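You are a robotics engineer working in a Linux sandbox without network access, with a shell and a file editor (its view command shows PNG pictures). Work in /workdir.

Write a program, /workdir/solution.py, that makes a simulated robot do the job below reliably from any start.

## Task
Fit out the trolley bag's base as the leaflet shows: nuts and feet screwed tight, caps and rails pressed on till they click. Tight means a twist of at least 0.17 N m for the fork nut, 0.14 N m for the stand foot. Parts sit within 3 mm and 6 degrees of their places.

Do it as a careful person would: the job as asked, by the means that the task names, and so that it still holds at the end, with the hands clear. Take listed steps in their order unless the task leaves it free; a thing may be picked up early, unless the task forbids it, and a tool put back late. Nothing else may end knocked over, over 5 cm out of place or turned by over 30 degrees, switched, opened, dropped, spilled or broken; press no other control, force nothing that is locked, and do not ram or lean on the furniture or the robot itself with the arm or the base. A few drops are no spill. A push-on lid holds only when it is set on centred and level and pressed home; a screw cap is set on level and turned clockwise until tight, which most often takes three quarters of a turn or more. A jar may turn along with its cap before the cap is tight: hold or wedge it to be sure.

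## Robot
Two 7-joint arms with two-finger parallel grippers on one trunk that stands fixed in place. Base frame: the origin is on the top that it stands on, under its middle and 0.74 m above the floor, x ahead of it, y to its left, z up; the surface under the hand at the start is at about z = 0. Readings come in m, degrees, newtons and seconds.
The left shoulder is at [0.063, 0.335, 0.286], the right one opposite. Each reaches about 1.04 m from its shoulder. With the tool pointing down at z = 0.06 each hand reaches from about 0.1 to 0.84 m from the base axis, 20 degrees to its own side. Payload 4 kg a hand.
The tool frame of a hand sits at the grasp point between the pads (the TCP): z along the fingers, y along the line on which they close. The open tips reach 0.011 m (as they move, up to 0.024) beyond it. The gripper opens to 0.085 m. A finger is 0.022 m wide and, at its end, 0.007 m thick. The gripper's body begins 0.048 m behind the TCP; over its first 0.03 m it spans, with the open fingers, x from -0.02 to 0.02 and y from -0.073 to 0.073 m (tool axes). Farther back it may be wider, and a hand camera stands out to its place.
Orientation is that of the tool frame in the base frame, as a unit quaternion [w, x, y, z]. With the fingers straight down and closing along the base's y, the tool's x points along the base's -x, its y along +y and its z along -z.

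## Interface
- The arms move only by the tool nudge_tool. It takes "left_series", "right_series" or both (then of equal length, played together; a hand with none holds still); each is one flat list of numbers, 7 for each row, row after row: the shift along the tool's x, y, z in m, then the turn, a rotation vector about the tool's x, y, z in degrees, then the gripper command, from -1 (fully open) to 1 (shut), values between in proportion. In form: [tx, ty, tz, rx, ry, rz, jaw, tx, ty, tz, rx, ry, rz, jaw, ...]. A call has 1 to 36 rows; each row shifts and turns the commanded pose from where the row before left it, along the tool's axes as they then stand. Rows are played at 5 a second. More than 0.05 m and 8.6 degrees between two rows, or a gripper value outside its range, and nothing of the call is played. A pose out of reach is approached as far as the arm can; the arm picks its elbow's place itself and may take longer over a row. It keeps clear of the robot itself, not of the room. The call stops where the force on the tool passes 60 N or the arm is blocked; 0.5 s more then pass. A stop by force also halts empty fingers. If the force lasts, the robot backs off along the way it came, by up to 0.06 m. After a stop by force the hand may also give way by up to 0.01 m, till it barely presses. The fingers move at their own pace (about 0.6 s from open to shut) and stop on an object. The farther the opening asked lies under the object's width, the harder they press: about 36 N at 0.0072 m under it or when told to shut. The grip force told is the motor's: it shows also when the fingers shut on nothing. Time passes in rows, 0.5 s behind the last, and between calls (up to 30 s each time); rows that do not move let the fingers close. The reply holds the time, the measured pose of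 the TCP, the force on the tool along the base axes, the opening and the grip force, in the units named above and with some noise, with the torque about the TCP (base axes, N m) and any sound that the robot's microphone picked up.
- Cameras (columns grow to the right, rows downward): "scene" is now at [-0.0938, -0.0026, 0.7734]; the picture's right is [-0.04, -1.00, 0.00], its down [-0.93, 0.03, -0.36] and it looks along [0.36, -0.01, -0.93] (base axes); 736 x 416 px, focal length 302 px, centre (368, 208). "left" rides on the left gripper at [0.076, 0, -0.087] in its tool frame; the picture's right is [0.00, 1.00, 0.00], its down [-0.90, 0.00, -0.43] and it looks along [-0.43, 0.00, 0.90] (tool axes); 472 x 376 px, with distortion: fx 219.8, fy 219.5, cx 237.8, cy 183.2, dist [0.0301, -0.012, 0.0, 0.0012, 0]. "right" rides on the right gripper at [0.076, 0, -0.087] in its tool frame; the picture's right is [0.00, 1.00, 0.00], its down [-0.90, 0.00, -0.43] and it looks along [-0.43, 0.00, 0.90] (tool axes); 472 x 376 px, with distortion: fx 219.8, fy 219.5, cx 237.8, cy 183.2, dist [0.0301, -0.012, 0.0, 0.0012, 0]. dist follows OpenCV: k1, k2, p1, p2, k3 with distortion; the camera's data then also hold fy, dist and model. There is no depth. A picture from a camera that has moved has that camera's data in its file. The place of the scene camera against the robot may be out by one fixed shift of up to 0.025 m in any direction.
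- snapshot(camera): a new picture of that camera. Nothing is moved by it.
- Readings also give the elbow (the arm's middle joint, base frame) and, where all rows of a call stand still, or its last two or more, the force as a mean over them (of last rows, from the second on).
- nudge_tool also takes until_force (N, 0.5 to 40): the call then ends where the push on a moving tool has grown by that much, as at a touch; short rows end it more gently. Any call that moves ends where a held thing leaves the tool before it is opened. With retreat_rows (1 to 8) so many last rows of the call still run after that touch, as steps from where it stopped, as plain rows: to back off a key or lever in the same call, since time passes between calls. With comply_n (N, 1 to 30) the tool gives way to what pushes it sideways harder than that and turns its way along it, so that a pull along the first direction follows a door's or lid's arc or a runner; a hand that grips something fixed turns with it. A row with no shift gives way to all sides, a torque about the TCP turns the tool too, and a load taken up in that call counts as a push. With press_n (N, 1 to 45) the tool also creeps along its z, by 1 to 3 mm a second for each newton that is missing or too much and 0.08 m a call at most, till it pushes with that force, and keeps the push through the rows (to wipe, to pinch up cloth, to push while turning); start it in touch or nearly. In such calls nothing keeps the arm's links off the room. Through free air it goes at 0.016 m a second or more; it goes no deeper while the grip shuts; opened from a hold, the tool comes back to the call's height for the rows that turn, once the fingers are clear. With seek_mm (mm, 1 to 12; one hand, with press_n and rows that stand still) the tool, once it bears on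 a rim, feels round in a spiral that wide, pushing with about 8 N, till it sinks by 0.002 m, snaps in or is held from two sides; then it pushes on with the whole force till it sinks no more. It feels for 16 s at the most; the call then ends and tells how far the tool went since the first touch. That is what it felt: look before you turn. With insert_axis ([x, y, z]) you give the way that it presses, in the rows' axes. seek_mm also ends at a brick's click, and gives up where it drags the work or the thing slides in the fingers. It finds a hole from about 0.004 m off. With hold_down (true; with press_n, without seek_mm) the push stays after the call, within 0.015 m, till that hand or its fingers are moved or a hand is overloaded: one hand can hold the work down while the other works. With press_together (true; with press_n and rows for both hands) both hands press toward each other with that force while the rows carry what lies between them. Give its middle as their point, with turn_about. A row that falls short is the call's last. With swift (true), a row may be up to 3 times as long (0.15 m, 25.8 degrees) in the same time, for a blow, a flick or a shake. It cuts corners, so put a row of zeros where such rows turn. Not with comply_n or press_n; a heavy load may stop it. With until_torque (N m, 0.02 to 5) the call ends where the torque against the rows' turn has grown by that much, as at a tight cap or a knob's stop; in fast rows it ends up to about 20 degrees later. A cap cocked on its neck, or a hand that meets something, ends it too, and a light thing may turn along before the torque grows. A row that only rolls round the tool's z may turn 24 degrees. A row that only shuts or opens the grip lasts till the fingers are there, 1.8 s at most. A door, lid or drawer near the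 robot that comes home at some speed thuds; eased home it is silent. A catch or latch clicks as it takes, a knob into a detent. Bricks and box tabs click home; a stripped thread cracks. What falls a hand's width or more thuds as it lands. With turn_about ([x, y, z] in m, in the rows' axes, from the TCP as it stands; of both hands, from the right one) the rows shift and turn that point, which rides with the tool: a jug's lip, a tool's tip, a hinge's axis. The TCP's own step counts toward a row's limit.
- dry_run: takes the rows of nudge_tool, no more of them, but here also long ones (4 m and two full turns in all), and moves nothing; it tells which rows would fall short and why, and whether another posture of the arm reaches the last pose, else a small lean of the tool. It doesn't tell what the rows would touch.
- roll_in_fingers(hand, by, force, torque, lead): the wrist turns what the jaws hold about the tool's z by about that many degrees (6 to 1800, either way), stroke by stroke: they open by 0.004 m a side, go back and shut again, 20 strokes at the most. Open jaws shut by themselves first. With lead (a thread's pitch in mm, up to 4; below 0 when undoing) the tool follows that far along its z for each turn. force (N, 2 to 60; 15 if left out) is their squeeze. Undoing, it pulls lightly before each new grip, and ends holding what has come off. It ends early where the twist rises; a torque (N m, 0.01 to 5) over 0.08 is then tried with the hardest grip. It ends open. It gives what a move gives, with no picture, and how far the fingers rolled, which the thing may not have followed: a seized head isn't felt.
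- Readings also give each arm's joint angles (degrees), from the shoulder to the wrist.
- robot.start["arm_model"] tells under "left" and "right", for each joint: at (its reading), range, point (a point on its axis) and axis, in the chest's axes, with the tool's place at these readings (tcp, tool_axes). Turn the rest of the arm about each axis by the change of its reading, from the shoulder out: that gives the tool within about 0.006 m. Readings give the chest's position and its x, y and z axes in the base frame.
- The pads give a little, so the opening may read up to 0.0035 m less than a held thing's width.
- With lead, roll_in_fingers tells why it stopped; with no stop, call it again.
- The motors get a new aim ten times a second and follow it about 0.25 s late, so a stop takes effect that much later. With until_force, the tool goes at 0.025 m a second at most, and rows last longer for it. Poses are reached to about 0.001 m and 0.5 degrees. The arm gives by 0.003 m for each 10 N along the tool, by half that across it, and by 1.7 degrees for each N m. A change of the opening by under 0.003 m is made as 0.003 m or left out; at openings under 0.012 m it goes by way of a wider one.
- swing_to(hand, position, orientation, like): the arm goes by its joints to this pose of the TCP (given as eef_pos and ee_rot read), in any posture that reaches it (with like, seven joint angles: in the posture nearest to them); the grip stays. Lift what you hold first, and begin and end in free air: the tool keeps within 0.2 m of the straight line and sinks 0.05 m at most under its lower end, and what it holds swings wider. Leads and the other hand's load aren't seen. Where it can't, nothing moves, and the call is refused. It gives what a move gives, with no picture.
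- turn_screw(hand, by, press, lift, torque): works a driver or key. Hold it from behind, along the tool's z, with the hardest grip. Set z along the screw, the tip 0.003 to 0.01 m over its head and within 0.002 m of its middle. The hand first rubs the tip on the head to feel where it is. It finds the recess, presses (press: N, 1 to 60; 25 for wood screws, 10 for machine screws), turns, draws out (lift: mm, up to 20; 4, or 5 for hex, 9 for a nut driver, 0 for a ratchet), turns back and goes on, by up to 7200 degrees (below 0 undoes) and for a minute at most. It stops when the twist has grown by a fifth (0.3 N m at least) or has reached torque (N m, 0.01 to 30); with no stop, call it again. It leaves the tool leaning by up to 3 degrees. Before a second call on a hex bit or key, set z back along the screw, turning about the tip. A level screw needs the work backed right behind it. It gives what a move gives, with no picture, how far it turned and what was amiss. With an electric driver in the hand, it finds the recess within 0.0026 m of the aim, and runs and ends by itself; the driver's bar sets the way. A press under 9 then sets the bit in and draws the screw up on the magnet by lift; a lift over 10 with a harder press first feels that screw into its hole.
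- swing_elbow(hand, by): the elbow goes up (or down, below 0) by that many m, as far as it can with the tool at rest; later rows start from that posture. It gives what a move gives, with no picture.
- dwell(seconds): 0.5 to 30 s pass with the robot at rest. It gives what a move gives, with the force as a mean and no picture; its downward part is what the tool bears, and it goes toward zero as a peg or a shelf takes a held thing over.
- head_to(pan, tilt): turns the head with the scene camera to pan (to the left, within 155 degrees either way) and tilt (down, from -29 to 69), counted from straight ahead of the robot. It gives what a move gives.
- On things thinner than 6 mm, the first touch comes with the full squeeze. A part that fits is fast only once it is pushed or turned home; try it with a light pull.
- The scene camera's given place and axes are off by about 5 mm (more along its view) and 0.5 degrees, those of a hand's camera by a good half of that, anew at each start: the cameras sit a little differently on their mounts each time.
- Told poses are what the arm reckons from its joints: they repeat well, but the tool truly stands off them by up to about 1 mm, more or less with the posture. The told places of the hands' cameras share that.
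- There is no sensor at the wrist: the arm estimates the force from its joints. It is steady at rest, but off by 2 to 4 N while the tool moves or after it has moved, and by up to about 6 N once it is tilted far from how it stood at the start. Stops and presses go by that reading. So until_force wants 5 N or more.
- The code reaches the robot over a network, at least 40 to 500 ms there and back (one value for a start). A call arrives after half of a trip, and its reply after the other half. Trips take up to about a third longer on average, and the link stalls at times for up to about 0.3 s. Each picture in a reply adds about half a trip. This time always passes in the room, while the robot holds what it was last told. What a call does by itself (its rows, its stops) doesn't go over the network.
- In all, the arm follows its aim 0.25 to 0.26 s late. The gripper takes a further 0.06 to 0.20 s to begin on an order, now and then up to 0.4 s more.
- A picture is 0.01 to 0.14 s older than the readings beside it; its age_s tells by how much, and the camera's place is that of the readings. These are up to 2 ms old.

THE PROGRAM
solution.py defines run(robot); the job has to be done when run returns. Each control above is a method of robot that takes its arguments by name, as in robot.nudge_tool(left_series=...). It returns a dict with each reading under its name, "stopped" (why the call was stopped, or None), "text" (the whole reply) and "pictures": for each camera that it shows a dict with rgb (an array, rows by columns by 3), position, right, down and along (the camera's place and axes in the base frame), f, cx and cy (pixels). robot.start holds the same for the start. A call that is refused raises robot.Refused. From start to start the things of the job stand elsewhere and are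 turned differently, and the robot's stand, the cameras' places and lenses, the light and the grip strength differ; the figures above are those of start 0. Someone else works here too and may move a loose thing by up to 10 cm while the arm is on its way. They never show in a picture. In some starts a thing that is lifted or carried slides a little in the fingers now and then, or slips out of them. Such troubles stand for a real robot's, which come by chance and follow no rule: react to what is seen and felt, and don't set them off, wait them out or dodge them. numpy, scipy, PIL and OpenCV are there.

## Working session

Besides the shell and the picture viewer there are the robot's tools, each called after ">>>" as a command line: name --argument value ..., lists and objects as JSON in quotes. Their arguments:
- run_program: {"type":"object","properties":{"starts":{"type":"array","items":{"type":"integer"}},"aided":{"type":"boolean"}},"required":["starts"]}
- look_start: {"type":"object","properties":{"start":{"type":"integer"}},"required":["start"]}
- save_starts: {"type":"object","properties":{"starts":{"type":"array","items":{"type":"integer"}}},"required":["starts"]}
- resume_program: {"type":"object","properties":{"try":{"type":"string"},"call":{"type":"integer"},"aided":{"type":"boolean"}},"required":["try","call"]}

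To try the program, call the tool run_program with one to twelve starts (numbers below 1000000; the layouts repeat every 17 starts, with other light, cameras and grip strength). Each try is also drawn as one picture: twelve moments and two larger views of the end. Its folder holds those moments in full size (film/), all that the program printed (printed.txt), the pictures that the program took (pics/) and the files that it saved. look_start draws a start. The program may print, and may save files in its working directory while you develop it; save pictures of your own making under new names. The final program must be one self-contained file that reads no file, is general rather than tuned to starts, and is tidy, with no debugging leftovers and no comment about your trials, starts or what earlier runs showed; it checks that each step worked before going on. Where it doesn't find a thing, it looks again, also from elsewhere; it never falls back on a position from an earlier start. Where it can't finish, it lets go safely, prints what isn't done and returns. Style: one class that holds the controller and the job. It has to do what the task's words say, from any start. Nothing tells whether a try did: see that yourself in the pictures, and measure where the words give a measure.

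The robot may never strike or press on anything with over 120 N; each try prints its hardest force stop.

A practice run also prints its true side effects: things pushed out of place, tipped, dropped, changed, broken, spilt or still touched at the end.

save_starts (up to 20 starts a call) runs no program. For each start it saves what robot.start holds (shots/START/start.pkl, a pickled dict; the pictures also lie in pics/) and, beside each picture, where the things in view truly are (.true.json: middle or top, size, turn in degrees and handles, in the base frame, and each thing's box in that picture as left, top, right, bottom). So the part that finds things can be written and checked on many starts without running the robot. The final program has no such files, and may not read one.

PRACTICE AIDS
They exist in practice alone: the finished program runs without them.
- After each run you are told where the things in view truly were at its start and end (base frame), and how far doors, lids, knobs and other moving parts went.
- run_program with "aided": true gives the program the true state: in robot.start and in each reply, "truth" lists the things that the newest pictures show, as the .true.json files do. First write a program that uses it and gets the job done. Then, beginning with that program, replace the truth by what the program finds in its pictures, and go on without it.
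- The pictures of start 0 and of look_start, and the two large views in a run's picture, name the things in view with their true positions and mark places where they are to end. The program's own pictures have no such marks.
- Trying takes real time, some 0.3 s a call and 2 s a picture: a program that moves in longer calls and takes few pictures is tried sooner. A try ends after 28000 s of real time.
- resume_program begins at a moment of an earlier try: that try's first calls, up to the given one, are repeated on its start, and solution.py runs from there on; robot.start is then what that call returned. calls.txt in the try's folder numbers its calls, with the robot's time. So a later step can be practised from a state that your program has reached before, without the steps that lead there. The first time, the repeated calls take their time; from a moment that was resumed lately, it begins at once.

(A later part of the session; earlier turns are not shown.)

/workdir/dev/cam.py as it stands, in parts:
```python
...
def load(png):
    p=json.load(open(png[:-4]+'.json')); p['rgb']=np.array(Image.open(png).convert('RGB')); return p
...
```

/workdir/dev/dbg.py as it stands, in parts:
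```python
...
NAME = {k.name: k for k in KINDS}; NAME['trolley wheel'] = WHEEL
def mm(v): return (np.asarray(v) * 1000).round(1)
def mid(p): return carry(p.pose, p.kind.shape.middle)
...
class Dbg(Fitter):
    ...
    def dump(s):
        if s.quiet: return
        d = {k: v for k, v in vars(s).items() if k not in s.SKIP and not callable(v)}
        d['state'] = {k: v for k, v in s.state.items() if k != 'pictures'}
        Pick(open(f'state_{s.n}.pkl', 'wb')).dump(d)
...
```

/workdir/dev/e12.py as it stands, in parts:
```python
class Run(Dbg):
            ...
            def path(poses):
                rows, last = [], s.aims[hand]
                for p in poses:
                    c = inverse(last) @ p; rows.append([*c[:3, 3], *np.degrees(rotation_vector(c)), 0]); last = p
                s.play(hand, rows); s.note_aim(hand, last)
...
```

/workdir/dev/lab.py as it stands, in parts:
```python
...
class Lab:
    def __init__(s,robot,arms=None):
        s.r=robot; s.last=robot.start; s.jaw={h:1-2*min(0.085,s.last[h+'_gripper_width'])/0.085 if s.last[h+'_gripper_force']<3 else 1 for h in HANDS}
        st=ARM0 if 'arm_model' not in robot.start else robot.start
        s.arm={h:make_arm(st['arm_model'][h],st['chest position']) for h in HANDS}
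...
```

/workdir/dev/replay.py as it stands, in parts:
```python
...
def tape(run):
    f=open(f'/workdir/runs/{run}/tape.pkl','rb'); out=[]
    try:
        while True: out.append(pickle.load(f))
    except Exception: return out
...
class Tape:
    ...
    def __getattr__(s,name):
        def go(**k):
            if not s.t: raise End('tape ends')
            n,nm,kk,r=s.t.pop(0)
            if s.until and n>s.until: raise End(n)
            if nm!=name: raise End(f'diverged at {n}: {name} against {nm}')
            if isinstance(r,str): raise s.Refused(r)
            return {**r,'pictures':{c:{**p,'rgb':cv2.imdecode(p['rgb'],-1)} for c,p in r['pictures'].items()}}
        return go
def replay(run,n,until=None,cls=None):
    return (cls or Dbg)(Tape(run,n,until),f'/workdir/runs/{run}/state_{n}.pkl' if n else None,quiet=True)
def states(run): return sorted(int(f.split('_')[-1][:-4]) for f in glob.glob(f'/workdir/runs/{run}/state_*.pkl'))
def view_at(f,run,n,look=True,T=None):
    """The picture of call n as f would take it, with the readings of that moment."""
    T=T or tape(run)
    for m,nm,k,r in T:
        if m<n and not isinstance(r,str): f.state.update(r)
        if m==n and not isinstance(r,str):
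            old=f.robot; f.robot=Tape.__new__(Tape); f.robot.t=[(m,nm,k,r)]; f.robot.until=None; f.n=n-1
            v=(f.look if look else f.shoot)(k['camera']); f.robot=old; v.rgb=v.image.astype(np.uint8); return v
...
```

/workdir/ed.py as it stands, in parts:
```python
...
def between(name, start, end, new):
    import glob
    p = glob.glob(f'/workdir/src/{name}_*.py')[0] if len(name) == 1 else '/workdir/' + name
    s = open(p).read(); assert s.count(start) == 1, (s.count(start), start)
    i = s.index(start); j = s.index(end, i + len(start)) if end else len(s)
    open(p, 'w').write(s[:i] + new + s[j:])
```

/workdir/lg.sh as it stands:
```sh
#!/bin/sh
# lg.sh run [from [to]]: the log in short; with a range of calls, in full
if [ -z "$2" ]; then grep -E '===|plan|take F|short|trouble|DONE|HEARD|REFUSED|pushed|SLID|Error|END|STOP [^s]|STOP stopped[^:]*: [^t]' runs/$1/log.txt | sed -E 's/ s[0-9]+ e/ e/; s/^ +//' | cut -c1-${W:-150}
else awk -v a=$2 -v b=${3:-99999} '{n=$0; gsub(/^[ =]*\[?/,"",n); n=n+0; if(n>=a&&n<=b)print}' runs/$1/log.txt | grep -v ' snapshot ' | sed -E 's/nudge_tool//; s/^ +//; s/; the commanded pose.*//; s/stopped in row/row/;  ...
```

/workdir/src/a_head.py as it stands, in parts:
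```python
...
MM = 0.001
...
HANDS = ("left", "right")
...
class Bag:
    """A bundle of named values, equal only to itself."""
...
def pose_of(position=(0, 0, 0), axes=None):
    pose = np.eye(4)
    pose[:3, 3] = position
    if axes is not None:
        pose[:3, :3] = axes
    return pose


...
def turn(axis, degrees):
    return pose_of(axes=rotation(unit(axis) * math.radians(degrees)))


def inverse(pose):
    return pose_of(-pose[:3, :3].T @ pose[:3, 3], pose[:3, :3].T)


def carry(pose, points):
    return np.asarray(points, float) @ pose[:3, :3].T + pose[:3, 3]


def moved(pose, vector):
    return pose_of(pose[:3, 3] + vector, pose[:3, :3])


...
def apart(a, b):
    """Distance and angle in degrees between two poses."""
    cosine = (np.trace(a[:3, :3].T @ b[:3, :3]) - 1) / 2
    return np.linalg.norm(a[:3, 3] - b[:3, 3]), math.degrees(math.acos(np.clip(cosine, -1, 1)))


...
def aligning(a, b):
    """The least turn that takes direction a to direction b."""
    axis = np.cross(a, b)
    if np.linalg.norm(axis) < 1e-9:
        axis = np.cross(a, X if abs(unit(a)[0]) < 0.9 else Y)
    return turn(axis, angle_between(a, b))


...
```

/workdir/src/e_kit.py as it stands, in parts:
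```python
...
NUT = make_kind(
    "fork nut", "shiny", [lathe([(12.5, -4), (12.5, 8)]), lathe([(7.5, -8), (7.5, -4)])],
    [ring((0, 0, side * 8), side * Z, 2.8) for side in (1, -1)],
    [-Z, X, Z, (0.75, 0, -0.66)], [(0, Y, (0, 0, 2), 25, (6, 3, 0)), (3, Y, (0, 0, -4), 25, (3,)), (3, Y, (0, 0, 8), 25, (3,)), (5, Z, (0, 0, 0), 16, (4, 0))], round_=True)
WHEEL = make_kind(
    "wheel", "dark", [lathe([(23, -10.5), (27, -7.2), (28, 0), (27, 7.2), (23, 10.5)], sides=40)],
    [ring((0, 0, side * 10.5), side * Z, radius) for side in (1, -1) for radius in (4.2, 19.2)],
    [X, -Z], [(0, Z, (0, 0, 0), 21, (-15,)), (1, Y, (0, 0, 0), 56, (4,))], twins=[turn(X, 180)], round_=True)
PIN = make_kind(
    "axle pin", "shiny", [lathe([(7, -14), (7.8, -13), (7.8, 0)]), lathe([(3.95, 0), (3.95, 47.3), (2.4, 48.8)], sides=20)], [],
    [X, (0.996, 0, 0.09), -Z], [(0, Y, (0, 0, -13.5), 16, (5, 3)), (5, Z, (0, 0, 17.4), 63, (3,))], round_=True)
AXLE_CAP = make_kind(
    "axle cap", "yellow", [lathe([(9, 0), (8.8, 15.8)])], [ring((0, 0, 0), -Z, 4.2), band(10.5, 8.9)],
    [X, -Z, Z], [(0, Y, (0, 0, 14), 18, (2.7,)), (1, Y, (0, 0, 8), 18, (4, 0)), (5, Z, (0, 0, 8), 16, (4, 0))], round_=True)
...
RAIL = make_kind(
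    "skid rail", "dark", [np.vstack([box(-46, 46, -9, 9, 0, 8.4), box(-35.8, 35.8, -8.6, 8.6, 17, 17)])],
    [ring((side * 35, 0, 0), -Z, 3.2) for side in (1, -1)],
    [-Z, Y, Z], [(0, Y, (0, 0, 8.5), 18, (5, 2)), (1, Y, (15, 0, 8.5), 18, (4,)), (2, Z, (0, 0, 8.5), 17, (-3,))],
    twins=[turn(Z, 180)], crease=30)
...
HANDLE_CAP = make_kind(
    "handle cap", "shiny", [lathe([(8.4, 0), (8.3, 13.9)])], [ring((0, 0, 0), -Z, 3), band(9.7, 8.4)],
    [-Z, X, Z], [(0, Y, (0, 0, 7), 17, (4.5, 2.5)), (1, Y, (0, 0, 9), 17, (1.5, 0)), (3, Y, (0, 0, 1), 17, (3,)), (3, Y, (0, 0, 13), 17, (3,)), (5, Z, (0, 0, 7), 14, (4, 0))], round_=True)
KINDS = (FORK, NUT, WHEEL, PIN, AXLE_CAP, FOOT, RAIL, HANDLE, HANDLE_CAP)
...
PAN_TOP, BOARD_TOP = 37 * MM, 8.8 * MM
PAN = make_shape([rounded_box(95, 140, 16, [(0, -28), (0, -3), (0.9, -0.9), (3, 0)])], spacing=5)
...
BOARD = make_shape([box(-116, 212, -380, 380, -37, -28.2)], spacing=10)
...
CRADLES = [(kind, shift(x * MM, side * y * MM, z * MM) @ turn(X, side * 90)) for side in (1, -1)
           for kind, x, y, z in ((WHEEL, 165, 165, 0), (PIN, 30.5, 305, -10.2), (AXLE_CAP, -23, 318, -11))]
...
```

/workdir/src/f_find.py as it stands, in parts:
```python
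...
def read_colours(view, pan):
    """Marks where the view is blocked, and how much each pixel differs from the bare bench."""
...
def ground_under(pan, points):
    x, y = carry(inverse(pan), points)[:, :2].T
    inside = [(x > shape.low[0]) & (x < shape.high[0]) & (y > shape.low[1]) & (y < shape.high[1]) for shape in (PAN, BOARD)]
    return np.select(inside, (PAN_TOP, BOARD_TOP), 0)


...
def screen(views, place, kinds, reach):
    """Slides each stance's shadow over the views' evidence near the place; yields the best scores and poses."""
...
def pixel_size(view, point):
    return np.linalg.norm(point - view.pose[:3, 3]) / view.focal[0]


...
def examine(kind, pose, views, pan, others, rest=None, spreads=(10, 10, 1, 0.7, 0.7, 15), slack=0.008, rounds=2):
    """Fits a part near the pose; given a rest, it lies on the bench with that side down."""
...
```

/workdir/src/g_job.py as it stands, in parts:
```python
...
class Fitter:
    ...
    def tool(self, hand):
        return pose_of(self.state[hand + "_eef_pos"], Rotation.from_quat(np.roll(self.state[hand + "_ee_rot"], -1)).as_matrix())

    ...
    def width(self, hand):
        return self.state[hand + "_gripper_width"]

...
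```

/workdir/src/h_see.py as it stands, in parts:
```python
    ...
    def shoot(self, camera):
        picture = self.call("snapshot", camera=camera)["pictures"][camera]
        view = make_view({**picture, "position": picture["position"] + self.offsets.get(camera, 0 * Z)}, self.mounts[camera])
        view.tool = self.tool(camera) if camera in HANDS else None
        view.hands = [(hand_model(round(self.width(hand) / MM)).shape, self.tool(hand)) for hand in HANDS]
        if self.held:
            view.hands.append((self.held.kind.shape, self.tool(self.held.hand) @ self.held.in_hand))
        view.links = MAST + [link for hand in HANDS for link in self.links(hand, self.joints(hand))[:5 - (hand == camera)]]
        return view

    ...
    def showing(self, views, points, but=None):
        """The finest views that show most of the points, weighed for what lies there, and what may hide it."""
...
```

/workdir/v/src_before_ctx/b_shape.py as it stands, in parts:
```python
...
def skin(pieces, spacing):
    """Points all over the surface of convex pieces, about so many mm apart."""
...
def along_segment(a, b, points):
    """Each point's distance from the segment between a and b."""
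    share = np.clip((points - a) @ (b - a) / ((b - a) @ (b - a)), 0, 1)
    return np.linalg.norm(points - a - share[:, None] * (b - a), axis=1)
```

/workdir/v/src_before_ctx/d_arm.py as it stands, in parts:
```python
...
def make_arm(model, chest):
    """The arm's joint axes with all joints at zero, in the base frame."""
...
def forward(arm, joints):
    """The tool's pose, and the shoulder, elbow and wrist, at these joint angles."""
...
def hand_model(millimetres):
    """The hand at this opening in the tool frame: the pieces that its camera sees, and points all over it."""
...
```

```bash
cd /workdir && cat dev/n3.py; export OMP_NUM_THREADS=1 OPENBLAS_NUM_THREADS=1; python3 dev/n3.py 020 2>&1 | head -70 | cut -c1-220
```

```text
exec(open('/workdir/dev/replay.py').read())
import collections
for run in sorted(os.path.basename(p) for p in glob.glob('/workdir/runs/01[5-9]_start*')):
    if not os.path.exists(f'/workdir/runs/{run}/tape.pkl'): continue
    st={}; seen=set()
    for n,name,k,r in tape(run):
        if isinstance(r,str):
            key=(k.get('hand'),tuple(np.round(k.get('like',[0]),-1)))
            if key not in seen:
                h=k.get('hand'); print(run,n,h,mm(st.get(h+'_eef_pos')),mm(k.get('position')),np.round(st.get(h+'_joint angles')),np.round(k['like']),r[:60])
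            seen.add(key)
        else: st.update(r)
016_start3 431 left [ 87.1 479.3 203.3] [323.    4.  228.2] [ -80.   34.   77.  135.  -31.   92. -163.] [ 34.  45.  -0.  71. -24. 103. -31.] it found no way there; nothing moved
016_start3 518 left [ 424.  -133.3  161.3] [ 401.9 -121.4  161. ] [  56.   47.    3.   63.    5.   73. -116.] [ 69.  32.  -0. 115. -88. -31. -40.] it found no way there; nothing moved
016_start3 518 left [ 424.  -133.3  161.3] [ 401.9 -121.4  161. ] [  56.   47.    3.   63.    5.   73. -116.] [ 50.  34. -27. 115. -84. -45. -38.] it found no way there; nothing moved
016_start3 519 left [ 424.4 -133.   211.4] [ 401.9 -121.4  211. ] [  56.   44.    1.   58.    6.   80. -116.] [  69.   26.   -0.  112. -102.  -32.  -23.] it found no way there; nothing moved
016_start3 519 left [ 424.4 -133.   211.4] [ 401.9 -121.4  211. ] [  56.   44.    1.   58.    6.   80. -116.] [ 47.  29. -30. 112. -94. -46. -26.] it found no way there; nothing moved
016_start7 556 right [ 270.  -580.   329.8] [158.2 273.8 146.2] [-41.   2.  10. 100.  -0.  78. -69.] [  81.   49.    0.   61.   -0.   70. -111.] it found no way there; nothing moved
016_start7 556 right [ 270.  -580.   329.8] [158.2 273.8 146.2] [-41.   2.  10. 100.  -0.  78. -69.] [  72.   50.  -19.   61.   15.   71. -120.] it found no way there; nothing moved
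016_start7 556 right [ 270.  -580.   329.8] [158.2 273.8 146.2] [-41.   2.  10. 100.  -0.  78. -69.] [  65.   53.  -37.   61.   30.   74. -128.] it found no way there; nothing moved
016_start7 556 right [ 270.  -580.   329.8] [158.2 273.8 196.2] [-41.   2.  10. 100.  -0.  78. -69.] [  73.   48.  -19.   56.   14.   78. -119.] it found no way there; nothing moved
016_start7 556 right [ 270.  -580.   329.8] [158.2 273.8 196.2] [-41.   2.  10. 100.  -0.  78. -69.] [  66.   50.  -38.   56.   28.   81. -127.] it found no way there; nothing moved
016_start9 451 right [ 270.1 -580.1  329.5] [137.3 192.6 170.3] [-41.   2.  10. 100.  -1.  78. -69.] [81. 36.  0. 81. -0. 62. 36.] it found no way there; nothing moved
016_start9 451 right [ 270.1 -580.1  329.5] [137.3 192.6 170.3] [-41.   2.  10. 100.  -1.  78. -69.] [ 68.  38. -23.  81.  15.  64.  23.] it found no way there; nothing moved
016_start9 451 right [ 270.1 -580.1  329.5] [137.3 192.6 170.3] [-41.   2.  10. 100.  -1.  78. -69.] [ 95.  38.  23.  81. -16.  64.  48.] it found no way there; nothing moved
016_start9 451 right [ 270.1 -580.1  329.5] [137.3 192.6 170.3] [-41.   2.  10. 100.  -1.  78. -69.] [ 57.  43. -44.  81.  30.  68.  12.] it found no way there; nothing moved
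016_start9 451 right [ 270.1 -580.1  329.5] [137.3 192.6 196.3] [-41.   2.  10. 100.  -1.  78. -69.] [81. 35.  0. 79. -0. 66. 36.] it found no way there; nothing moved
016_start9 451 right [ 270.1 -580.1  329.5] [137.3 192.6 196.3] [-41.   2.  10. 100.  -1.  78. -69.] [ 68.  36. -24.  79.  15.  68.  24.] it found no way there; nothing moved
016_start9 451 right [ 270.1 -580.1  329.5] [137.3 192.6 196.3] [-41.   2.  10. 100.  -1.  78. -69.] [ 95.  36.  24.  79. -15.  68.  47.] it found no way there; nothing moved
018_start0 50 right [290.8 262.3 200. ] [-115.9 -492.9  200. ] [68. 51. -3. 47.  3. 82. 50.] [-33. -33.  73. 129.  35.  66. 146.] it found no way there; nothing moved
019_start14 155 left [ 224.9 -133.6  155. ] [302.3 162.  155.5] [ 50.  40. -47.  95.  49.  64. 154.] [ 77.  17.  51. 126. 162. -45.  76.] it found no way there; nothing moved
019_start14 155 left [ 224.9 -133.6  155. ] [302.3 162.  155.5] [ 50.  40. -47.  95.  49.  64. 154.] [ 90.  26.  74. 126. 147. -51.  94.] it found no way there; nothing moved
019_start14 156 left [ 224.2 -134.   204.7] [302.3 162.  205.5] [ 49.  37. -50.  91.  46.  70. 159.] [100.  23.  85. 121. 153. -60.  89.] it found no way there; nothing moved
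019_start14 161 left [419.9 299.9 300.3] [420. 300. 300.] [ 6.  8.  2. 99. -0. 73. -4.] [-129.  -13. -123.   99.  -12.   74.    9.] it found no way there; nothing moved
019_start14 165 left [419.9 299.7 300. ] [420. 300. 300.] [ 4.  8. -1. 99.  0. 73. 85.] [-129.  -13. -123.   99.  -12.   74.   99.] it found no way there; nothing moved
019_start14 169 left [419.8 300.1 299.8] [420. 300. 300.] [  4.   8.  -1.  99.   0.  73. -95.] [-129.  -13. -123.   99.  -12.   74.  -81.] it found no way there; nothing moved
019_start14 195 left [350.2  49.7 299.4] [350.  50. 300.] [  45.   14.    2.   92.   -0.   74. -133.] [-104.  -17. -137.   92.  -12.   76. -121.] it found no way there; nothing moved
019_start14 195 left [350.2  49.7 299.4] [350.  50. 300.] [  45.   14.    2.   92.   -0.   74. -133.] [ -90.  -25. -112.   92.  -23.   79. -110.] it found no way there; nothing moved
019_start14 195 left [350.2  49.7 299.4] [350.  50. 300.] [  45.   14.    2.   92.   -0.   74. -133.] [-85. -34. -96.  92. -34.  85. -99.] it found no way there; nothing moved
```

```bash
cd /workdir && cat > dev/n3.py <<'E'
exec(open('/workdir/dev/replay.py').read())
for run in sorted(os.path.basename(p) for p in glob.glob(f'/workdir/runs/{sys.argv[1]}_start*')):
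    st={}; seen=set(); S=pickle.load(open(f'/workdir/runs/{run}/start.pkl','rb')); arms={h:make_arm(S['arm_model'][h],S['chest position']) for h in HANDS}
    for n,name,k,r in tape(run):
        if name=='swing_to':
            h=k['hand']; a=np.array((st or S)[h+'_joint angles']); b=np.array(k['like'])
            P=np.array([forward(arms[h],q)[0][:3,3] for q in np.linspace(a,b,30)])
            dev=along_segment(P[0],P[-1]+1e-6,P).max(); sink=min(P[0,2],P[-1,2])-P[:,2].min()
            key=(h,tuple(np.round(b,-1)//20))
            if (isinstance(r,str) and key not in seen) or (not isinstance(r,str) and (dev>.17 or sink>.04 or min(a[5],b[5])<0 or min(a[1],b[1])<0)):
                print('REF' if isinstance(r,str) else 'ok ',run[9:],n,h[0],mm(P[0]).astype(int),mm(P[-1]).astype(int),a.astype(int),b.astype(int),f'dev{dev*1000:.0f} sink{sink*1000:.0f}','' if isinstance(r,str) else f"off{np.abs(np.array(r[h+'_joint angles'])-b).max():.0f}")
            seen.add(key)
        if not isinstance(r,str): st.update(r)
print(arms['left'].limits.T)
E
export OMP_NUM_THREADS=1 OPENBLAS_NUM_THREADS=1; python3 dev/n3.py 020 > v/n3.txt; grep -c ok v/n3.txt; grep REF v/n3.txt | sed -E 's/ +/ /g'; grep ok v/n3.txt | sed -E 's/ +/ /g' | awk 'NR%4==0' | head -24; tail -2 v/n3.txt
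```

```text
180
REF 20 354 l [ 86 479 273] [454 154 303] [-129 7 5 126 -23 88 -21] [-68 23 -84 120 -21 28 67] dev160 sink65 
REF 20 354 l [ 86 479 273] [480 156 295] [-129 7 5 126 -23 88 -21] [ 51 12 65 120 112 -60 -68] dev423 sink92 
REF 20 354 l [ 86 479 273] [468 160 228] [-129 7 5 126 -23 88 -21] [ -3 14 0 127 107 -41 -57] dev365 sink57 
REF 20 354 l [ 86 479 273] [476 159 225] [-129 7 5 126 -23 88 -21] [ 32 18 45 127 101 -55 -52] dev386 sink59 
REF 20 376 l [ 87 479 273] [468 160 178] [-127 7 6 126 -23 88 -22] [ -3 21 0 131 94 -39 -40] dev341 sink28 
REF 20 574 l [ 452 -151 160] [ 448 -121 161] [57 48 -1 60 17 71 87] [ 33 35 0 116 66 -34 56] dev138 sink14 
REF 20 575 l [ 452 -151 210] [ 449 -121 211] [57 46 -2 55 17 78 89] [ 33 28 0 114 78 -32 42] dev170 sink2 
REF 20 575 l [ 452 -151 210] [ 444 -118 214] [57 46 -2 55 17 78 89] [ 13 31 -28 114 77 -18 48] dev155 sink15 
REF 20 600 l [ 450 -147 162] [ 434 -133 158] [ 53 44 0 66 6 63 127] [ 67 36 0 115 -71 -36 124] dev170 sink13 
REF 20 600 l [ 450 -147 162] [ 433 -130 161] [ 53 44 0 66 6 63 127] [ 50 38 -24 115 -70 -49 131] dev186 sink13 
REF 20 600 l [ 450 -147 162] [ 432 -127 164] [ 53 44 0 66 6 63 127] [ 37 44 -44 115 -69 -63 137] dev200 sink19 
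REF 20 601 l [ 448 -147 211] [ 434 -133 208] [ 52 42 -1 61 6 70 128] [ 67 30 0 113 -82 -34 138] dev199 sink8 
REF 20 601 l [ 448 -147 211] [ 436 -138 204] [ 52 42 -1 61 6 70 128] [ 87 32 27 113 -85 -20 135] dev185 sink19 
REF 20 601 l [ 448 -147 211] [ 432 -129 211] [ 52 42 -1 61 6 70 128] [ 48 32 -27 113 -79 -48 142] dev211 sink10 
REF 20 601 l [ 448 -147 211] [ 431 -126 214] [ 52 42 -1 61 6 70 128] [ 34 39 -49 113 -76 -61 145] dev223 sink14 
REF 20 602 l [ 449 -146 281] [ 434 -133 278] [ 52 40 -1 52 6 82 128] [ 67 22 0 108 -100 -34 160] dev251 sink2 
REF 20 602 l [ 449 -146 281] [ 431 -128 281] [ 52 40 -1 52 6 82 128] [ 43 25 -33 108 -92 -48 158] dev254 sink6 
REF 21 137 l [ 5 407 154] [316 175 150] [-119 16 7 135 -1 61 17] [ 5 37 0 104 -24 77 -21] dev161 sink1 
REF 25 367 r [309 117 204] [334 118 231] [ 88 32 3 102 55 57 -123] [ 36 59 -17 42 -19 109 -51] dev69 sink53 
REF 26 102 r [ 128 -240 206] [466 76 204] [ 62 6 -4 130 6 72 7] [ 34 25 0 123 49 -26 -29] dev62 sink58 
REF 26 102 r [ 128 -240 206] [461 74 208] [ 62 6 -4 130 6 72 7] [ 11 28 -30 123 24 -17 1] dev81 sink75 
REF 26 102 r [ 128 -240 206] [470 80 201] [ 62 6 -4 130 6 72 7] [ 57 28 30 123 59 -38 -45] dev67 sink53 
REF 26 102 r [ 128 -240 206] [473 82 198] [ 62 6 -4 130 6 72 7] [ 72 36 53 123 63 -51 -55] dev81 sink58 
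REF 26 103 r [ 127 -240 275] [466 76 274] [ 61 -1 -5 122 5 88 9] [ 34 17 0 118 78 -20 -61] dev81 sink38 
REF 29 142 l [ 12 412 153] [314 68 151] [-114 20 8 134 -1 63 3] [ 30 41 0 89 -18 83 -22] dev221 sink3 
REF 29 553 l [ 400 -199 300] [-145 24 184] [ 57 49 2 31 -1 99 -56] [108 50 -61 91 47 102 0] dev90 sink1 
REF 31 230 l [ 458 -122 202] [412 -41 202] [ 26 43 0 79 -50 65 113] [63 46 0 67 29 89 49] dev81 sink61 
ok 18 15 l [131 191 241] [271 579 330] [ 48 -25 0 137 -7 60 44] [-49 2 0 99 0 77 -70] dev118 sink0 off0
ok 18 319 r [222 29 146] [ 271 -579 329] [ 66 23 0 110 3 46 -43] [-49 2 0 99 0 77 -70] dev181 sink0 off12
ok 20 13 l [323 512 240] [189 429 248] [ -5 -1 29 122 0 49 6] [-23 -1 0 123 7 76 19] dev15 sink7 off7
ok 20 343 r [223 329 145] [ 271 -579 330] [ 76 61 0 34 1 84 -58] [-49 2 0 99 0 77 -70] dev331 sink0 off7
ok 20 433 l [ 99 472 187] [ 92 494 145] [-98 -1 -7 136 -8 59 -23] [-82 35 0 115 -1 76 -1] dev4 sink0 off2
ok 20 561 l [439 -78 171] [ 496 -150 184] [-10 48 -59 120 -11 -10 -26] [ 41 54 -17 43 14 82 5] dev62 sink46 off1
ok 20 632 l [ 467 -136 160] [ 436 -123 164] [ 40 46 -2 64 -14 66 83] [ 34 35 -26 123 -32 -35 122] dev70 sink26 off83
ok 20 728 r [223 172 148] [ 271 -579 330] [70 37 -2 83 1 58 17] [-49 2 0 99 0 77 -70] dev241 sink0 off8
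ok 21 15 l [132 407 247] [271 579 329] [-34 -8 3 129 3 78 6] [-49 2 0 99 0 77 -70] dev12 sink0 off9
ok 21 27 r [ 90 -106 240] [ 386 -111 145] [ 77 -14 -1 132 -2 52 12] [ 33 23 0 110 0 46 56] dev46 sink0 off1
ok 21 128 r [248 276 146] [ 285 -584 327] [ 68 52 -8 54 6 73 -26] [ 19 10 80 99 -10 78 -56] dev281 sink0 off6
ok 21 607 l [270 580 330] [ 55 -139 146] [-44 2 6 99 0 77 -69] [89 31 0 95 0 53 52] dev279 sink0 off1
ok 25 16 r [ 270 -580 330] [263 158 188] [-51 2 -1 99 0 78 -70] [ 67 35 0 79 0 65 -124] dev224 sink0 off1
ok 25 48 r [351 228 146] [ 271 -579 329] [ 61 51 -2 55 2 72 116] [-49 2 0 99 0 77 -70] dev253 sink0 off11
ok 25 358 r [ 270 -579 329] [265 68 147] [ 25 4 82 101 -4 77 -62] [ 88 31 0 113 56 50 -133] dev184 sink0 off0
ok 25 469 l [270 579 330] [ -2 -173 146] [-37 2 12 100 0 77 -69] [ 96 35 0 88 0 56 -141] dev316 sink0 off0
ok 26 11 l [302 32 194] [318 333 241] [ 54 21 -3 103 10 61 49] [ -1 -9 0 128 0 50 1] dev42 sink0 off1
ok 26 22 r [298 2 194] [ 314 -298 241] [58 24 -3 98 10 62 49] [ 8 -9 0 129 1 50 -9] dev43 sink0 off3
ok 26 115 r [444 38 196] [504 51 202] [ 21 24 -11 130 42 -27 -17] [ 23 47 -39 62 28 78 -12] dev54 sink35 off3
ok 26 470 l [269 579 329] [ 85 -111 146] [-47 2 3 99 0 77 -69] [ 85 28 0 101 -1 49 39] dev257 sink0 off2
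ok 27 15 l [171 222 248] [271 579 330] [ 24 -3 -1 125 -9 76 -22] [-49 2 0 99 0 77 -70] dev88 sink0 off8
ok 27 27 r [ 127 -180 253] [ 462 -164 145] [ 57 -15 0 129 -4 68 -55] [ 22 27 0 102 0 50 -22] dev52 sink0 off0
ok 27 446 l [270 579 330] [ 114 -231 148] [-40 2 9 99 0 77 -69] [ 79 31 0 100 -18 28 -141] dev295 sink0 off0
ok 28 11 l [233 72 194] [247 373 241] [ 62 12 -2 116 10 57 48] [-18 -19 0 135 -3 55 20] dev54 sink0 off2
[[-175. -126. -175.    2. -175. -117. -175.]
 [ 175.  126.  175.  145.  175.  117.  175.]]
```

```bash
cd /workdir && f() { W=260 ./lg.sh $1 $2 $3 | grep -v 'pan \|standoff\|held share'; }; f 020_start29 57 71 | cut -c1-200; echo; f 020_start33 67 105 | grep -v '^\[.*  [+-] ' | cut -c1-330; grep -h 'roll_in' runs/020_start*/log.txt | grep STOP | grep -v 'twist' | cut -c1-400 | head
```

```text
57 t169   l[409.6 305.4 168.5] l0 y-90 w37.9 F[ 0 -1 -2] H[ 9.3 -0.5 33.1]t27
[57] take True
58 t173 swing_to  l[301.2  11.4 167.3] l0 y-90 w37.9 F[ 2 -1 -1] dq50 off1 H[ 8.8 -0.8 32.9]t27
[59]   held [0. 0. 0.] [0. 0. 0.] true-est [  8.8   0.6 -32.9] yaw-90.0 tilt27
60 t174   l[300.9 -38.7 167.2] l0 y-90 w37.9 F[ 0 -1 -1] H[ 9.  -0.5 32.8]t27
61 t176   l[311.3 -39.4 115.8] l1 y-90 w37.9 F[14  3 13] H[ 0.8 -0.7 26. ]t12
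[61] trouble the left hand doesn't get down to its work
62 t177   l[302.7 -38.5 161.2] l0 y-90 w37.9 F[ 1  0 -1] H[ 6.2  0.6 28.8]t20
63 t178   l[302.2 -39.2 167.3] l0 y-90 w37.9 F[ 1  1 -1] H[ 6.6 -0.1 28.8]t20
64 t180 swing_to  l[ 281.8 -145.8  167.3] l0 y-90 w37.9 F[ 1  0 -1] dq18 off0 H[ 6.1  0.3 28.9]t20
[65]   held [0. 0. 0.] [0. 0. 0.] true-est [  6.2  -0.2 -28.8] yaw-90.0 tilt20
66 t181   l[ 281.8 -145.9  167.4] l0 y-90 w37.9 F[ 1  0 -1] H[ 6.1  0.2 29. ]t20
67 t183   l[ 282.4 -145.7   77.7] l0 y-90 w37.9 F[ 1 -2  2] H[-1.2  0.3 23.4]t3
68 t184  {'until_force': 6} l[ 282.6 -145.9   74. ] l0 y-90 w37.9 F[ 0 -1  0] H[-2.6  0.  21.6]t0 STOP row 3: touch
69 t185  {'until_force': 6} l[ 282.7 -145.9   74. ] l0 y-90 w37.9 F[ 1 -2  0] H[-2.7  0.  21.6]t0 STOP row 2: touch
70 t186   l[ 282.7 -145.8   74. ] l0 y-90 w54.5 F[ 1 -1  0]
71 t188   l[ 282.5 -145.4  129.7] l0 y-90 w54.5 F[ 1 -1  0]
=== [71] t188 cpu45 wheel fork R try 2
[71] plan left wheel fork[ 260 -146   32]z1.00 s0 e1.00 ginf cost2.3 lean0 w38 open54 rest None

[67] confirm 0.0002 True
[67] DONE wheel fork R true-est [0.6 0.5 0.5] yaw-90.0 tilt0
=== [67] t170 cpu25 fork nut L try 1
[67] plan left fork nut[174 460  12]z0.65 s670 e0.68 g1.7 cost9.7 lean49 w25 open41 rest None
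68 t173   l[301.9 -52.7 146.4] l0 y-180 w50.0 F[-1  0 -2]
69 t174   l[301.9 -52.8 146. ] l0 y-180 w50.0 F[-1  0 -2]
70 t180 swing_to  l[212.4 526.8 145.2] l49 y10 w50.0 F[ 2 -2 -1] dq130 off2
72 t182   l[162.8 518.2 146.1] l49 y11 w50.0 F[ 1 -1  0]
73 t184   l[162.9 518.   62.4] l49 y10 w50.0 F[ 1 -1  0]
[74] again left fork nut[172 461  12]z0.66 s1746 e0.72 g0.8 cost7.9 lean49 w25 open41 rest None
75 t187   l[171.1 517.1  61.1] l49 y1 w40.8 F[ 0 -1 -1]
76 t190  {'until_force': 6} l[172.  475.2  25.5] l49 y1 w40.8 F[ 1 -1 -1]
77 t191   l[171.9 475.4  25.7] l49 y1 w23.2 F[ 1 -1  0]
78 t193   l[171.5 475.2 150.2] l49 y1 w23.2 F[ 2 -1 -2] H[0.1 0.2 1.5]t54
[78] take True
79 t201 swing_to  l[210.  213.8 152.7] l0 y135 w23.2 F[-1  2 -2] dq105 off16 H[-0.9 -0.7  1.7]t5
[80]   SLID [0.  0.1 0.3] [ 0.   -4.19  0.  ] true-est [ 1.2  0.1 -1.3] yaw157.0 tilt5
81 t203   l[247.  178.7 153.3] l4 y135 w23.2 F[-1  0 -1] H[-1.1 -0.5  0.9]t1
82 t204   l[245.9 178.6  92.9] l4 y135 w23.2 F[ 0  0 -1] H[-1.3 -0.5  1.5]t1
[83]   held [-0.   0.   0.2] [ 0.   -0.16  0.  ] true-est [ 1.3  0.5 -1.4] yaw157.0 tilt1
[83] aim [246.62 178.99  71.89]
84 t206   l[246.3 179.6  89.6] l4 y135 w23.2 F[1 0 0] H[-1.  -0.2  1.1]t1
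85 t208  {'until_force': 6} l[246.1 178.9  78.4] l4 y135 w23.2 F[0 0 1] H[-0.9 -0.6  0.9]t0 STOP row 6: touch
[85] short 0.0065
86 t270 roll_in_fingers {'by': 1080, 'force': 15, 'torque': 0.25, 'lead': 1.0} l[248.  180.2  80. ] l4 y-25 w35.2 F[-1  1 -1] // fingers rolled: 880.0
87 t350 roll_in_fingers {'by': 1080, 'force': 15, 'torque': 0.25, 'lead': 1.0} l[247.3 180.3  84.7] l4 y140 w0.0 F[-1  2 -1] STOP the grip shut on nothing // fingers rolled: 784.0
88 t351   l[247.3 180.3  84.7] l4 y140 w40.8 F[ 0  0 -1]
89 t352   l[249.8 182.8 139.5] l4 y140 w40.8 F[ 0  0 -1]
[90] confirm 0.0005 False
[90] NOT DONE fork nut L true-est [-0.   0.2  1. ] yaw-78.0 tilt0
=== [90] t352 cpu30 fork nut L try 2
91 t354   l[249.6 182.8 149.2] l4 y140 w40.8 F[ 0  1 -2]
92 t354   l[249.4 182.7 149. ] l4 y140 w40.8 F[ 0  1 -2]
93 t359 swing_to  l[280.3 212.4 147.1] l0 y-135 w40.8 F[-1  2 -2] dq80 off3
95 t360   l[244.3 176.1 148. ] l0 y-135 w40.8 F[-1  0 -2]
96 t361   l[244.7 175.9 126.2] l0 y-135 w40.8 F[-1  1  0]
98 t363   l[244.8 176.  127.5] l0 y-135 w40.8 F[-1  1  0]
99 t366  {'until_force': 6} l[244.3 176.2  71.9] l0 y-135 w40.8 F[0 0 0]
100 t367   l[244.6 176.7  72.1] l0 y-135 w24.5 F[1 2 0]
101 t368  {'until_force': 6} l[244.6 176.7  72.1] l0 y-135 w24.5 F[0 0 0] STOP row 1: touch
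[101] short 0.0006
102 t412 roll_in_fingers {'by': 1080, 'force': 15, 'torque': 0.25, 'lead': 1.0} l[245.6 176.6  70.3] l0 y113 w37.2 F[-1  0  0] STOP the twist at the wrist rose to the torque asked for // fingers rolled: 524.0
103 t413   l[245.5 176.6  70.3] l0 y113 w41.3 F[-1  0  0]
104 t415   l[245.5 176.6 125.6] l0 y113 w41.3 F[-1  1 -1]
[105] confirm 0.0003 True
[105] DONE fork nut L true-est [ 0.6 -0.6  0. ] yaw135.0 tilt0
=== [105] t415 cpu31 fork nut R try 1
[105] plan left fork nut[ 107 -264   13]z0.03 s576 e0.65 g1.6 cost18.1 lean43 w25 open33 rest [-0. -0. -1.]
260 t2489 roll_in_fingers {'by': 1080, 'force': 15, 'torque': 0.25, 'lead': 1.0} r[295.5 -90.9  83. ] l0 y94 w0.0 F[0 1 0] STOP the grip shut on nothing // fingers rolled: 0.0
147 t494 roll_in_fingers {'by': 1080, 'force': 15, 'torque': 0.25, 'lead': 1.0} r[245.6 -38.4  80. ] l0 y-70 w14.3 F[0 1 2] STOP the grip shut on nothing // fingers rolled: 130.0
166 t830 roll_in_fingers {'by': 1080, 'force': 15, 'torque': 0.25, 'lead': 1.0} r[246.5 -37.8  79.6] l2 y-62 w14.3 F[1 0 2] STOP the grip shut on nothing // fingers rolled: 360.0
221 t1702 roll_in_fingers {'by': 1080, 'force': 15, 'torque': 0.25, 'lead': 1.0} r[244.6 -40.1  82.9] l1 y179 w0.0 F[0 0 0] STOP the grip shut on nothing // fingers rolled: 143.0
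87 t350 roll_in_fingers {'by': 1080, 'force': 15, 'torque': 0.25, 'lead': 1.0} l[247.3 180.3  84.7] l4 y140 w0.0 F[-1  2 -1] STOP the grip shut on nothing // fingers rolled: 784.0
```

```bash
cd /workdir && cat > dev/q2.py <<'E'
"""collect samples of loose parts in close views: q2.py out.pkl runs..."""
exec(open('/workdir/dev/replay.py').read())
import io,random,collections
random.seed(1); out=[]; count=collections.Counter()
for run in sys.argv[2:]:
    T=tape(run); S=states(run); snaps=[(n,k['camera'],r) for n,name,k,r in T if name=='snapshot' and not isinstance(r,str) and 'truth' in r]
    prev=None; f=None; fs=None
    for n,cam,r in snaps:
        if cam=='scene' or not S or n<=S[0]: prev=None; continue
        st=max(s for s in S if s<n); p=r['pictures'][cam]; eye=np.array(p['position'])
        holding=r[cam+'_gripper_force']>8
        for t in r['truth']:
            kind=NAME.get(t['name']); c=np.array(t['centre'])
            if not kind or holding or np.linalg.norm(c-eye)>.22: continue
            if fs!=st: f=replay(run,st); f.out=io.StringIO(); fs=st; f.held=None
            local=carry(inverse(f.pan),c)
            if any(s.kind is kind and np.linalg.norm(carry(s.pose,kind.shape.middle)-local)<.012 for s in f.slots): continue
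            if any(k is kind and np.linalg.norm(carry(q,kind.shape.middle)-local)<.008 for k,q in CRADLES): continue
            d=c-eye; x,y,z=d@np.array(p['right']),d@np.array(p['down']),d@np.array(p['along'])
            if abs(x/z)>.45 or not -.75<y/z<.15: continue
            key=(kind.name,'up' if t['tilt']<4 else 'lean' if t['tilt']<25 else 'tilt' if t['tilt']<70 else 'side' if t['tilt']<120 else 'flip')
            two=prev and n-prev[0]<=4 and prev[1]==cam and any(u['name']==t['name'] and np.linalg.norm(u['centre']-c)<.002 for u in prev[2]['truth'])
            if key[1]=='up' and random.random()>(.5 if kind in (NUT,HANDLE_CAP,RAIL) else .15)*(1 if two else .4): continue
            if kind in (WHEEL,PIN,AXLE_CAP) and random.random()>.5: continue
            V=[]
            for m in ([prev[0]] if two else [])+[n]:
                v=view_at(f,run,m,look=False,T=T); v.image=cv2.imencode('.png',v.image.astype(np.uint8))[1]; del v.rgb; v.hands=[(round(f.width(h)/MM),f.tool(h)) for h in HANDS]; V.append(vars(v))
            things=[(q.kind.name,q.pose) for q in f.parts if np.linalg.norm((mid(q)-c)[:2])>.02]+[(s.kind.name,f.pan@s.pose) for s in f.slots if s.filled]
            out.append(dict(run=run,n=n,key=key,truth=t,views=V,pan=f.pan,things=things)); count[key+(len(V),)]+=1
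        prev=(n,cam,r)
pickle.dump(out,open(sys.argv[1],'wb')); print(len(out),sorted(count.items()))
E
export OMP_NUM_THREADS=1 OPENBLAS_NUM_THREADS=1; mkdir -p data; (time python3 dev/q2.py data/a.pkl $(ls runs | grep '^020') > v/a.txt 2>&1) 2>&1 | grep real & python3 dev/q2.py data/b.pkl $(ls runs | grep '^01[689]') > v/b.txt 2>&1; wait; cat v/a.txt v/b.txt | tr -d "'" | cut -c1-1500; du -sh data; df -h /workdir | tail -1
```

```text
real	0m1.363s
Traceback (most recent call last):
  File "/workdir/dev/q2.py", line 11, in <module>
    holding=r[cam+_gripper_force]>8
            ~^^^^^^^^^^^^^^^^^^^^^^
KeyError: right_gripper_force
Traceback (most recent call last):
  File "/workdir/dev/q2.py", line 11, in <module>
    holding=r[cam+_gripper_force]>8
            ~^^^^^^^^^^^^^^^^^^^^^^
KeyError: right_gripper_force
4.0K	data
/dev/vda        252G  5.1G   77G   7% /
```

```bash
cd /workdir && python3 - <<'E'
s=open('dev/q2.py').read()
s=s.replace("T=tape(run); S=states(run); snaps=[(n,k['camera'],r) for n,name,k,r in T if name=='snapshot' and not isinstance(r,str) and 'truth' in r]",
"""T=tape(run); S=states(run); snaps=[]; now={}
    for n,name,k,r in T:
        if isinstance(r,str): continue
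        now={**now,**r}
        if name=='snapshot' and 'truth' in r: snaps.append((n,k['camera'],now))""")
open('dev/q2.py','w').write(s)
E
export OMP_NUM_THREADS=1 OPENBLAS_NUM_THREADS=1; (time python3 dev/q2.py data/a.pkl $(ls runs | grep '^020') > v/a.txt 2>&1) 2>&1 | grep real & python3 dev/q2.py data/b.pkl $(ls runs | grep '^01[689]') > v/b.txt 2>&1; wait; cat v/a.txt v/b.txt | tr -d "'" | cut -c1-1500; du -sh data
```

```text
real	0m33.220s
149 [((axle cap, side, 2), 2), ((axle pin, side, 2), 1), ((fork nut, flip, 2), 2), ((fork nut, side, 2), 8), ((fork nut, tilt, 2), 1), ((fork nut, up, 1), 1), ((fork nut, up, 2), 20), ((grab handle, lean, 1), 4), ((grab handle, lean, 2), 9), ((grab handle, up, 1), 1), ((handle cap, side, 2), 6), ((handle cap, up, 1), 1), ((handle cap, up, 2), 28), ((skid rail, lean, 1), 2), ((skid rail, lean, 2), 6), ((skid rail, side, 1), 1), ((skid rail, side, 2), 16), ((skid rail, up, 2), 14), ((stand foot, side, 2), 7), ((stand foot, up, 1), 3), ((stand foot, up, 2), 2), ((wheel fork, lean, 1), 1), ((wheel fork, lean, 2), 4), ((wheel fork, up, 1), 1), ((wheel fork, up, 2), 8)]
177 [((axle cap, flip, 1), 1), ((axle cap, flip, 2), 2), ((axle cap, side, 2), 15), ((axle pin, side, 2), 6), ((fork nut, flip, 2), 2), ((fork nut, side, 2), 6), ((fork nut, tilt, 2), 7), ((fork nut, up, 2), 27), ((grab handle, lean, 2), 18), ((grab handle, up, 2), 5), ((handle cap, side, 2), 6), ((handle cap, up, 1), 2), ((handle cap, up, 2), 20), ((skid rail, lean, 2), 15), ((skid rail, side, 2), 4), ((skid rail, up, 2), 23), ((stand foot, side, 2), 2), ((stand foot, up, 1), 2), ((stand foot, up, 2), 7), ((wheel fork, up, 1), 1), ((wheel fork, up, 2), 6)]
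145M	data
```

```bash
cd /workdir && cat ed.py && cp -r src src_020 && python3 - <<'E'
from ed import *
between('f','def ground_under','def stances','''def ground_under(pan, points, inset=0.0):
    x, y = carry(inverse(pan), points)[:, :2].T
    inside = [(np.minimum(x - shape.low[0], shape.high[0] - x) > inset) & (np.minimum(y - shape.low[1], shape.high[1] - y) > inset)
              for shape in (PAN, BOARD)]
    return np.select(inside, (PAN_TOP, BOARD_TOP), 0)


def settled(kind, rest, pose, pan):
    """The pose let down on the bench on that rest, tipping over the board's edge where it lies well across it."""
    middle = carry(pose, kind.skin.mean(0))
    pose = pose_of(middle) @ aligning(pose[:3, :3] @ rest, -Z) @ pose_of(-middle) @ pose
    x, y = carry(inverse(pan), middle)[:2]
    edges = [(x - BOARD.high[0], Y), (BOARD.low[0] - x, -Y), (y - BOARD.high[1], -X), (BOARD.low[1] - y, X)]
    hinge, best = pan[:3, :3] @ max(edges, key=lambda edge: edge[0])[1], None
    inset = 3 * MM * (ground_under(pan, carry(pose, kind.skin), 3 * MM).max() == 0)
    for angle in range(0, 56, 2):
        tipped = pose_of(middle) @ turn(hinge, angle) @ pose_of(-middle) @ pose
        points = carry(tipped, kind.skin)
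        lift = (ground_under(pan, points, inset) - points[:, 2]).max()
        if best and lift > best[0] + 0.2 * MM:
            break
        if not best or lift < best[0] - 0.02 * MM:
            best = lift, moved(tipped, Z * lift)
    return best[1]


''')
E
cat > dev/q3.py <<'E'
"""q3.py data out part/parts: all final fits of each sample"""
exec(open('/workdir/dev/replay.py').read())
def unpack(s):
    V=[]
    for d in s['views']:
        v=Bag(**d); v.image=cv2.imdecode(v.image,-1).astype(np.float32); v.hands=[(hand_model(w).shape,t) for w,t in v.hands]; read_colours(v,s['pan']); V.append(v)
    f=Fitter.__new__(Fitter); f.pan=s['pan']; f.parts=[Bag(kind=NAME[k],pose=p) for k,p in s['things']]; f.slots=[]
    return f,V
def wide(views,place,pan,others,kinds,reach):
    place=np.r_[place[:2],ground_under(pan,[place])]
    ranked=sorted(screen(views,place,kinds,reach),key=lambda e:-e[0])
    rough=[examine(kind,pose,views,pan,others,rest,slack=kind.shape.radius/6+.002,rounds=1) for score,kind,rest,pose in ranked[:30] if score>.55*ranked[0][0]>0]
    for r,e in zip(rough,ranked): r.screen=e[0]/ranked[0][0]
    rough.sort(key=lambda f:-f.score); out=[]
    for k,r in enumerate(rough):
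        if any(o.kind is r.kind and min(apart(o.start,r.pose@t)[1] for t in r.kind.twins)<15 and apart(o.start,r.pose)[0]<.003 for o in out): continue
        fit=examine(r.kind,r.pose,views,pan,others,r.rest,slack=.003); fit.start=r.pose; fit.rank=k; fit.rough=r.score/rough[0].score; fit.screen=r.screen; out.append(fit)
        if len(out)>=14: break
    return out
if __name__=='__main__':
    i,k=map(int,sys.argv[3].split('/')); out=[]
    S=[s for d in sys.argv[1].split(',') for s in pickle.load(open(d,'rb'))]
    for j,s in list(enumerate(S))[i::k]:
        f,V=unpack(s); c=np.array(s['truth']['centre']); rng=np.random.default_rng(j); place=c+np.r_[rng.normal(0,.003,2),0]
        shown,others=f.showing(V,place+0.01*np.array([0*X,X,-X,Y,-Y]))
        if not shown: continue
        fits=wide(shown,place,f.pan,others,KINDS,.016)
        out.append(dict(j=j,run=s['run'],n=s['n'],key=s['key'],truth=s['truth'],nv=len(shown),grain=[pixel_size(v,c) for v in shown],
            fits=[dict(kind=t.kind.name,pose=t.pose,mid=mid(t),rest=t.rest,default=t.rest@t.kind.rests[0]>.99,**{a:getattr(t,a) for a in('cover','area','agreed','length','share','score','rank','rough','screen')}) for t in fits]))
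    pickle.dump(out,open(sys.argv[2],'wb'))
E
export OMP_NUM_THREADS=1 OPENBLAS_NUM_THREADS=1; time (python3 dev/q3.py data/a.pkl,data/b.pkl data/f0.pkl 0/2 & python3 dev/q3.py data/a.pkl,data/b.pkl data/f1.pkl 1/2; wait)
```

```text
def sub(name, *pairs):
    import glob
    p = glob.glob(f'/workdir/src/{name}_*.py')[0] if len(name) == 1 else '/workdir/' + name
    s = open(p).read()
    for a, b in zip(pairs[::2], pairs[1::2]):
        assert s.count(a) == 1, (name, s.count(a), a)
        s = s.replace(a, b)
    open(p, 'w').write(s)
def between(name, start, end, new):
    import glob
    p = glob.glob(f'/workdir/src/{name}_*.py')[0] if len(name) == 1 else '/workdir/' + name
    s = open(p).read(); assert s.count(start) == 1, (s.count(start), start)
    i = s.index(start); j = s.index(end, i + len(start)) if end else len(s)
    open(p, 'w').write(s[:i] + new + s[j:])
real	2m46.419s
user	5m23.169s
sys	0m0.793s
```

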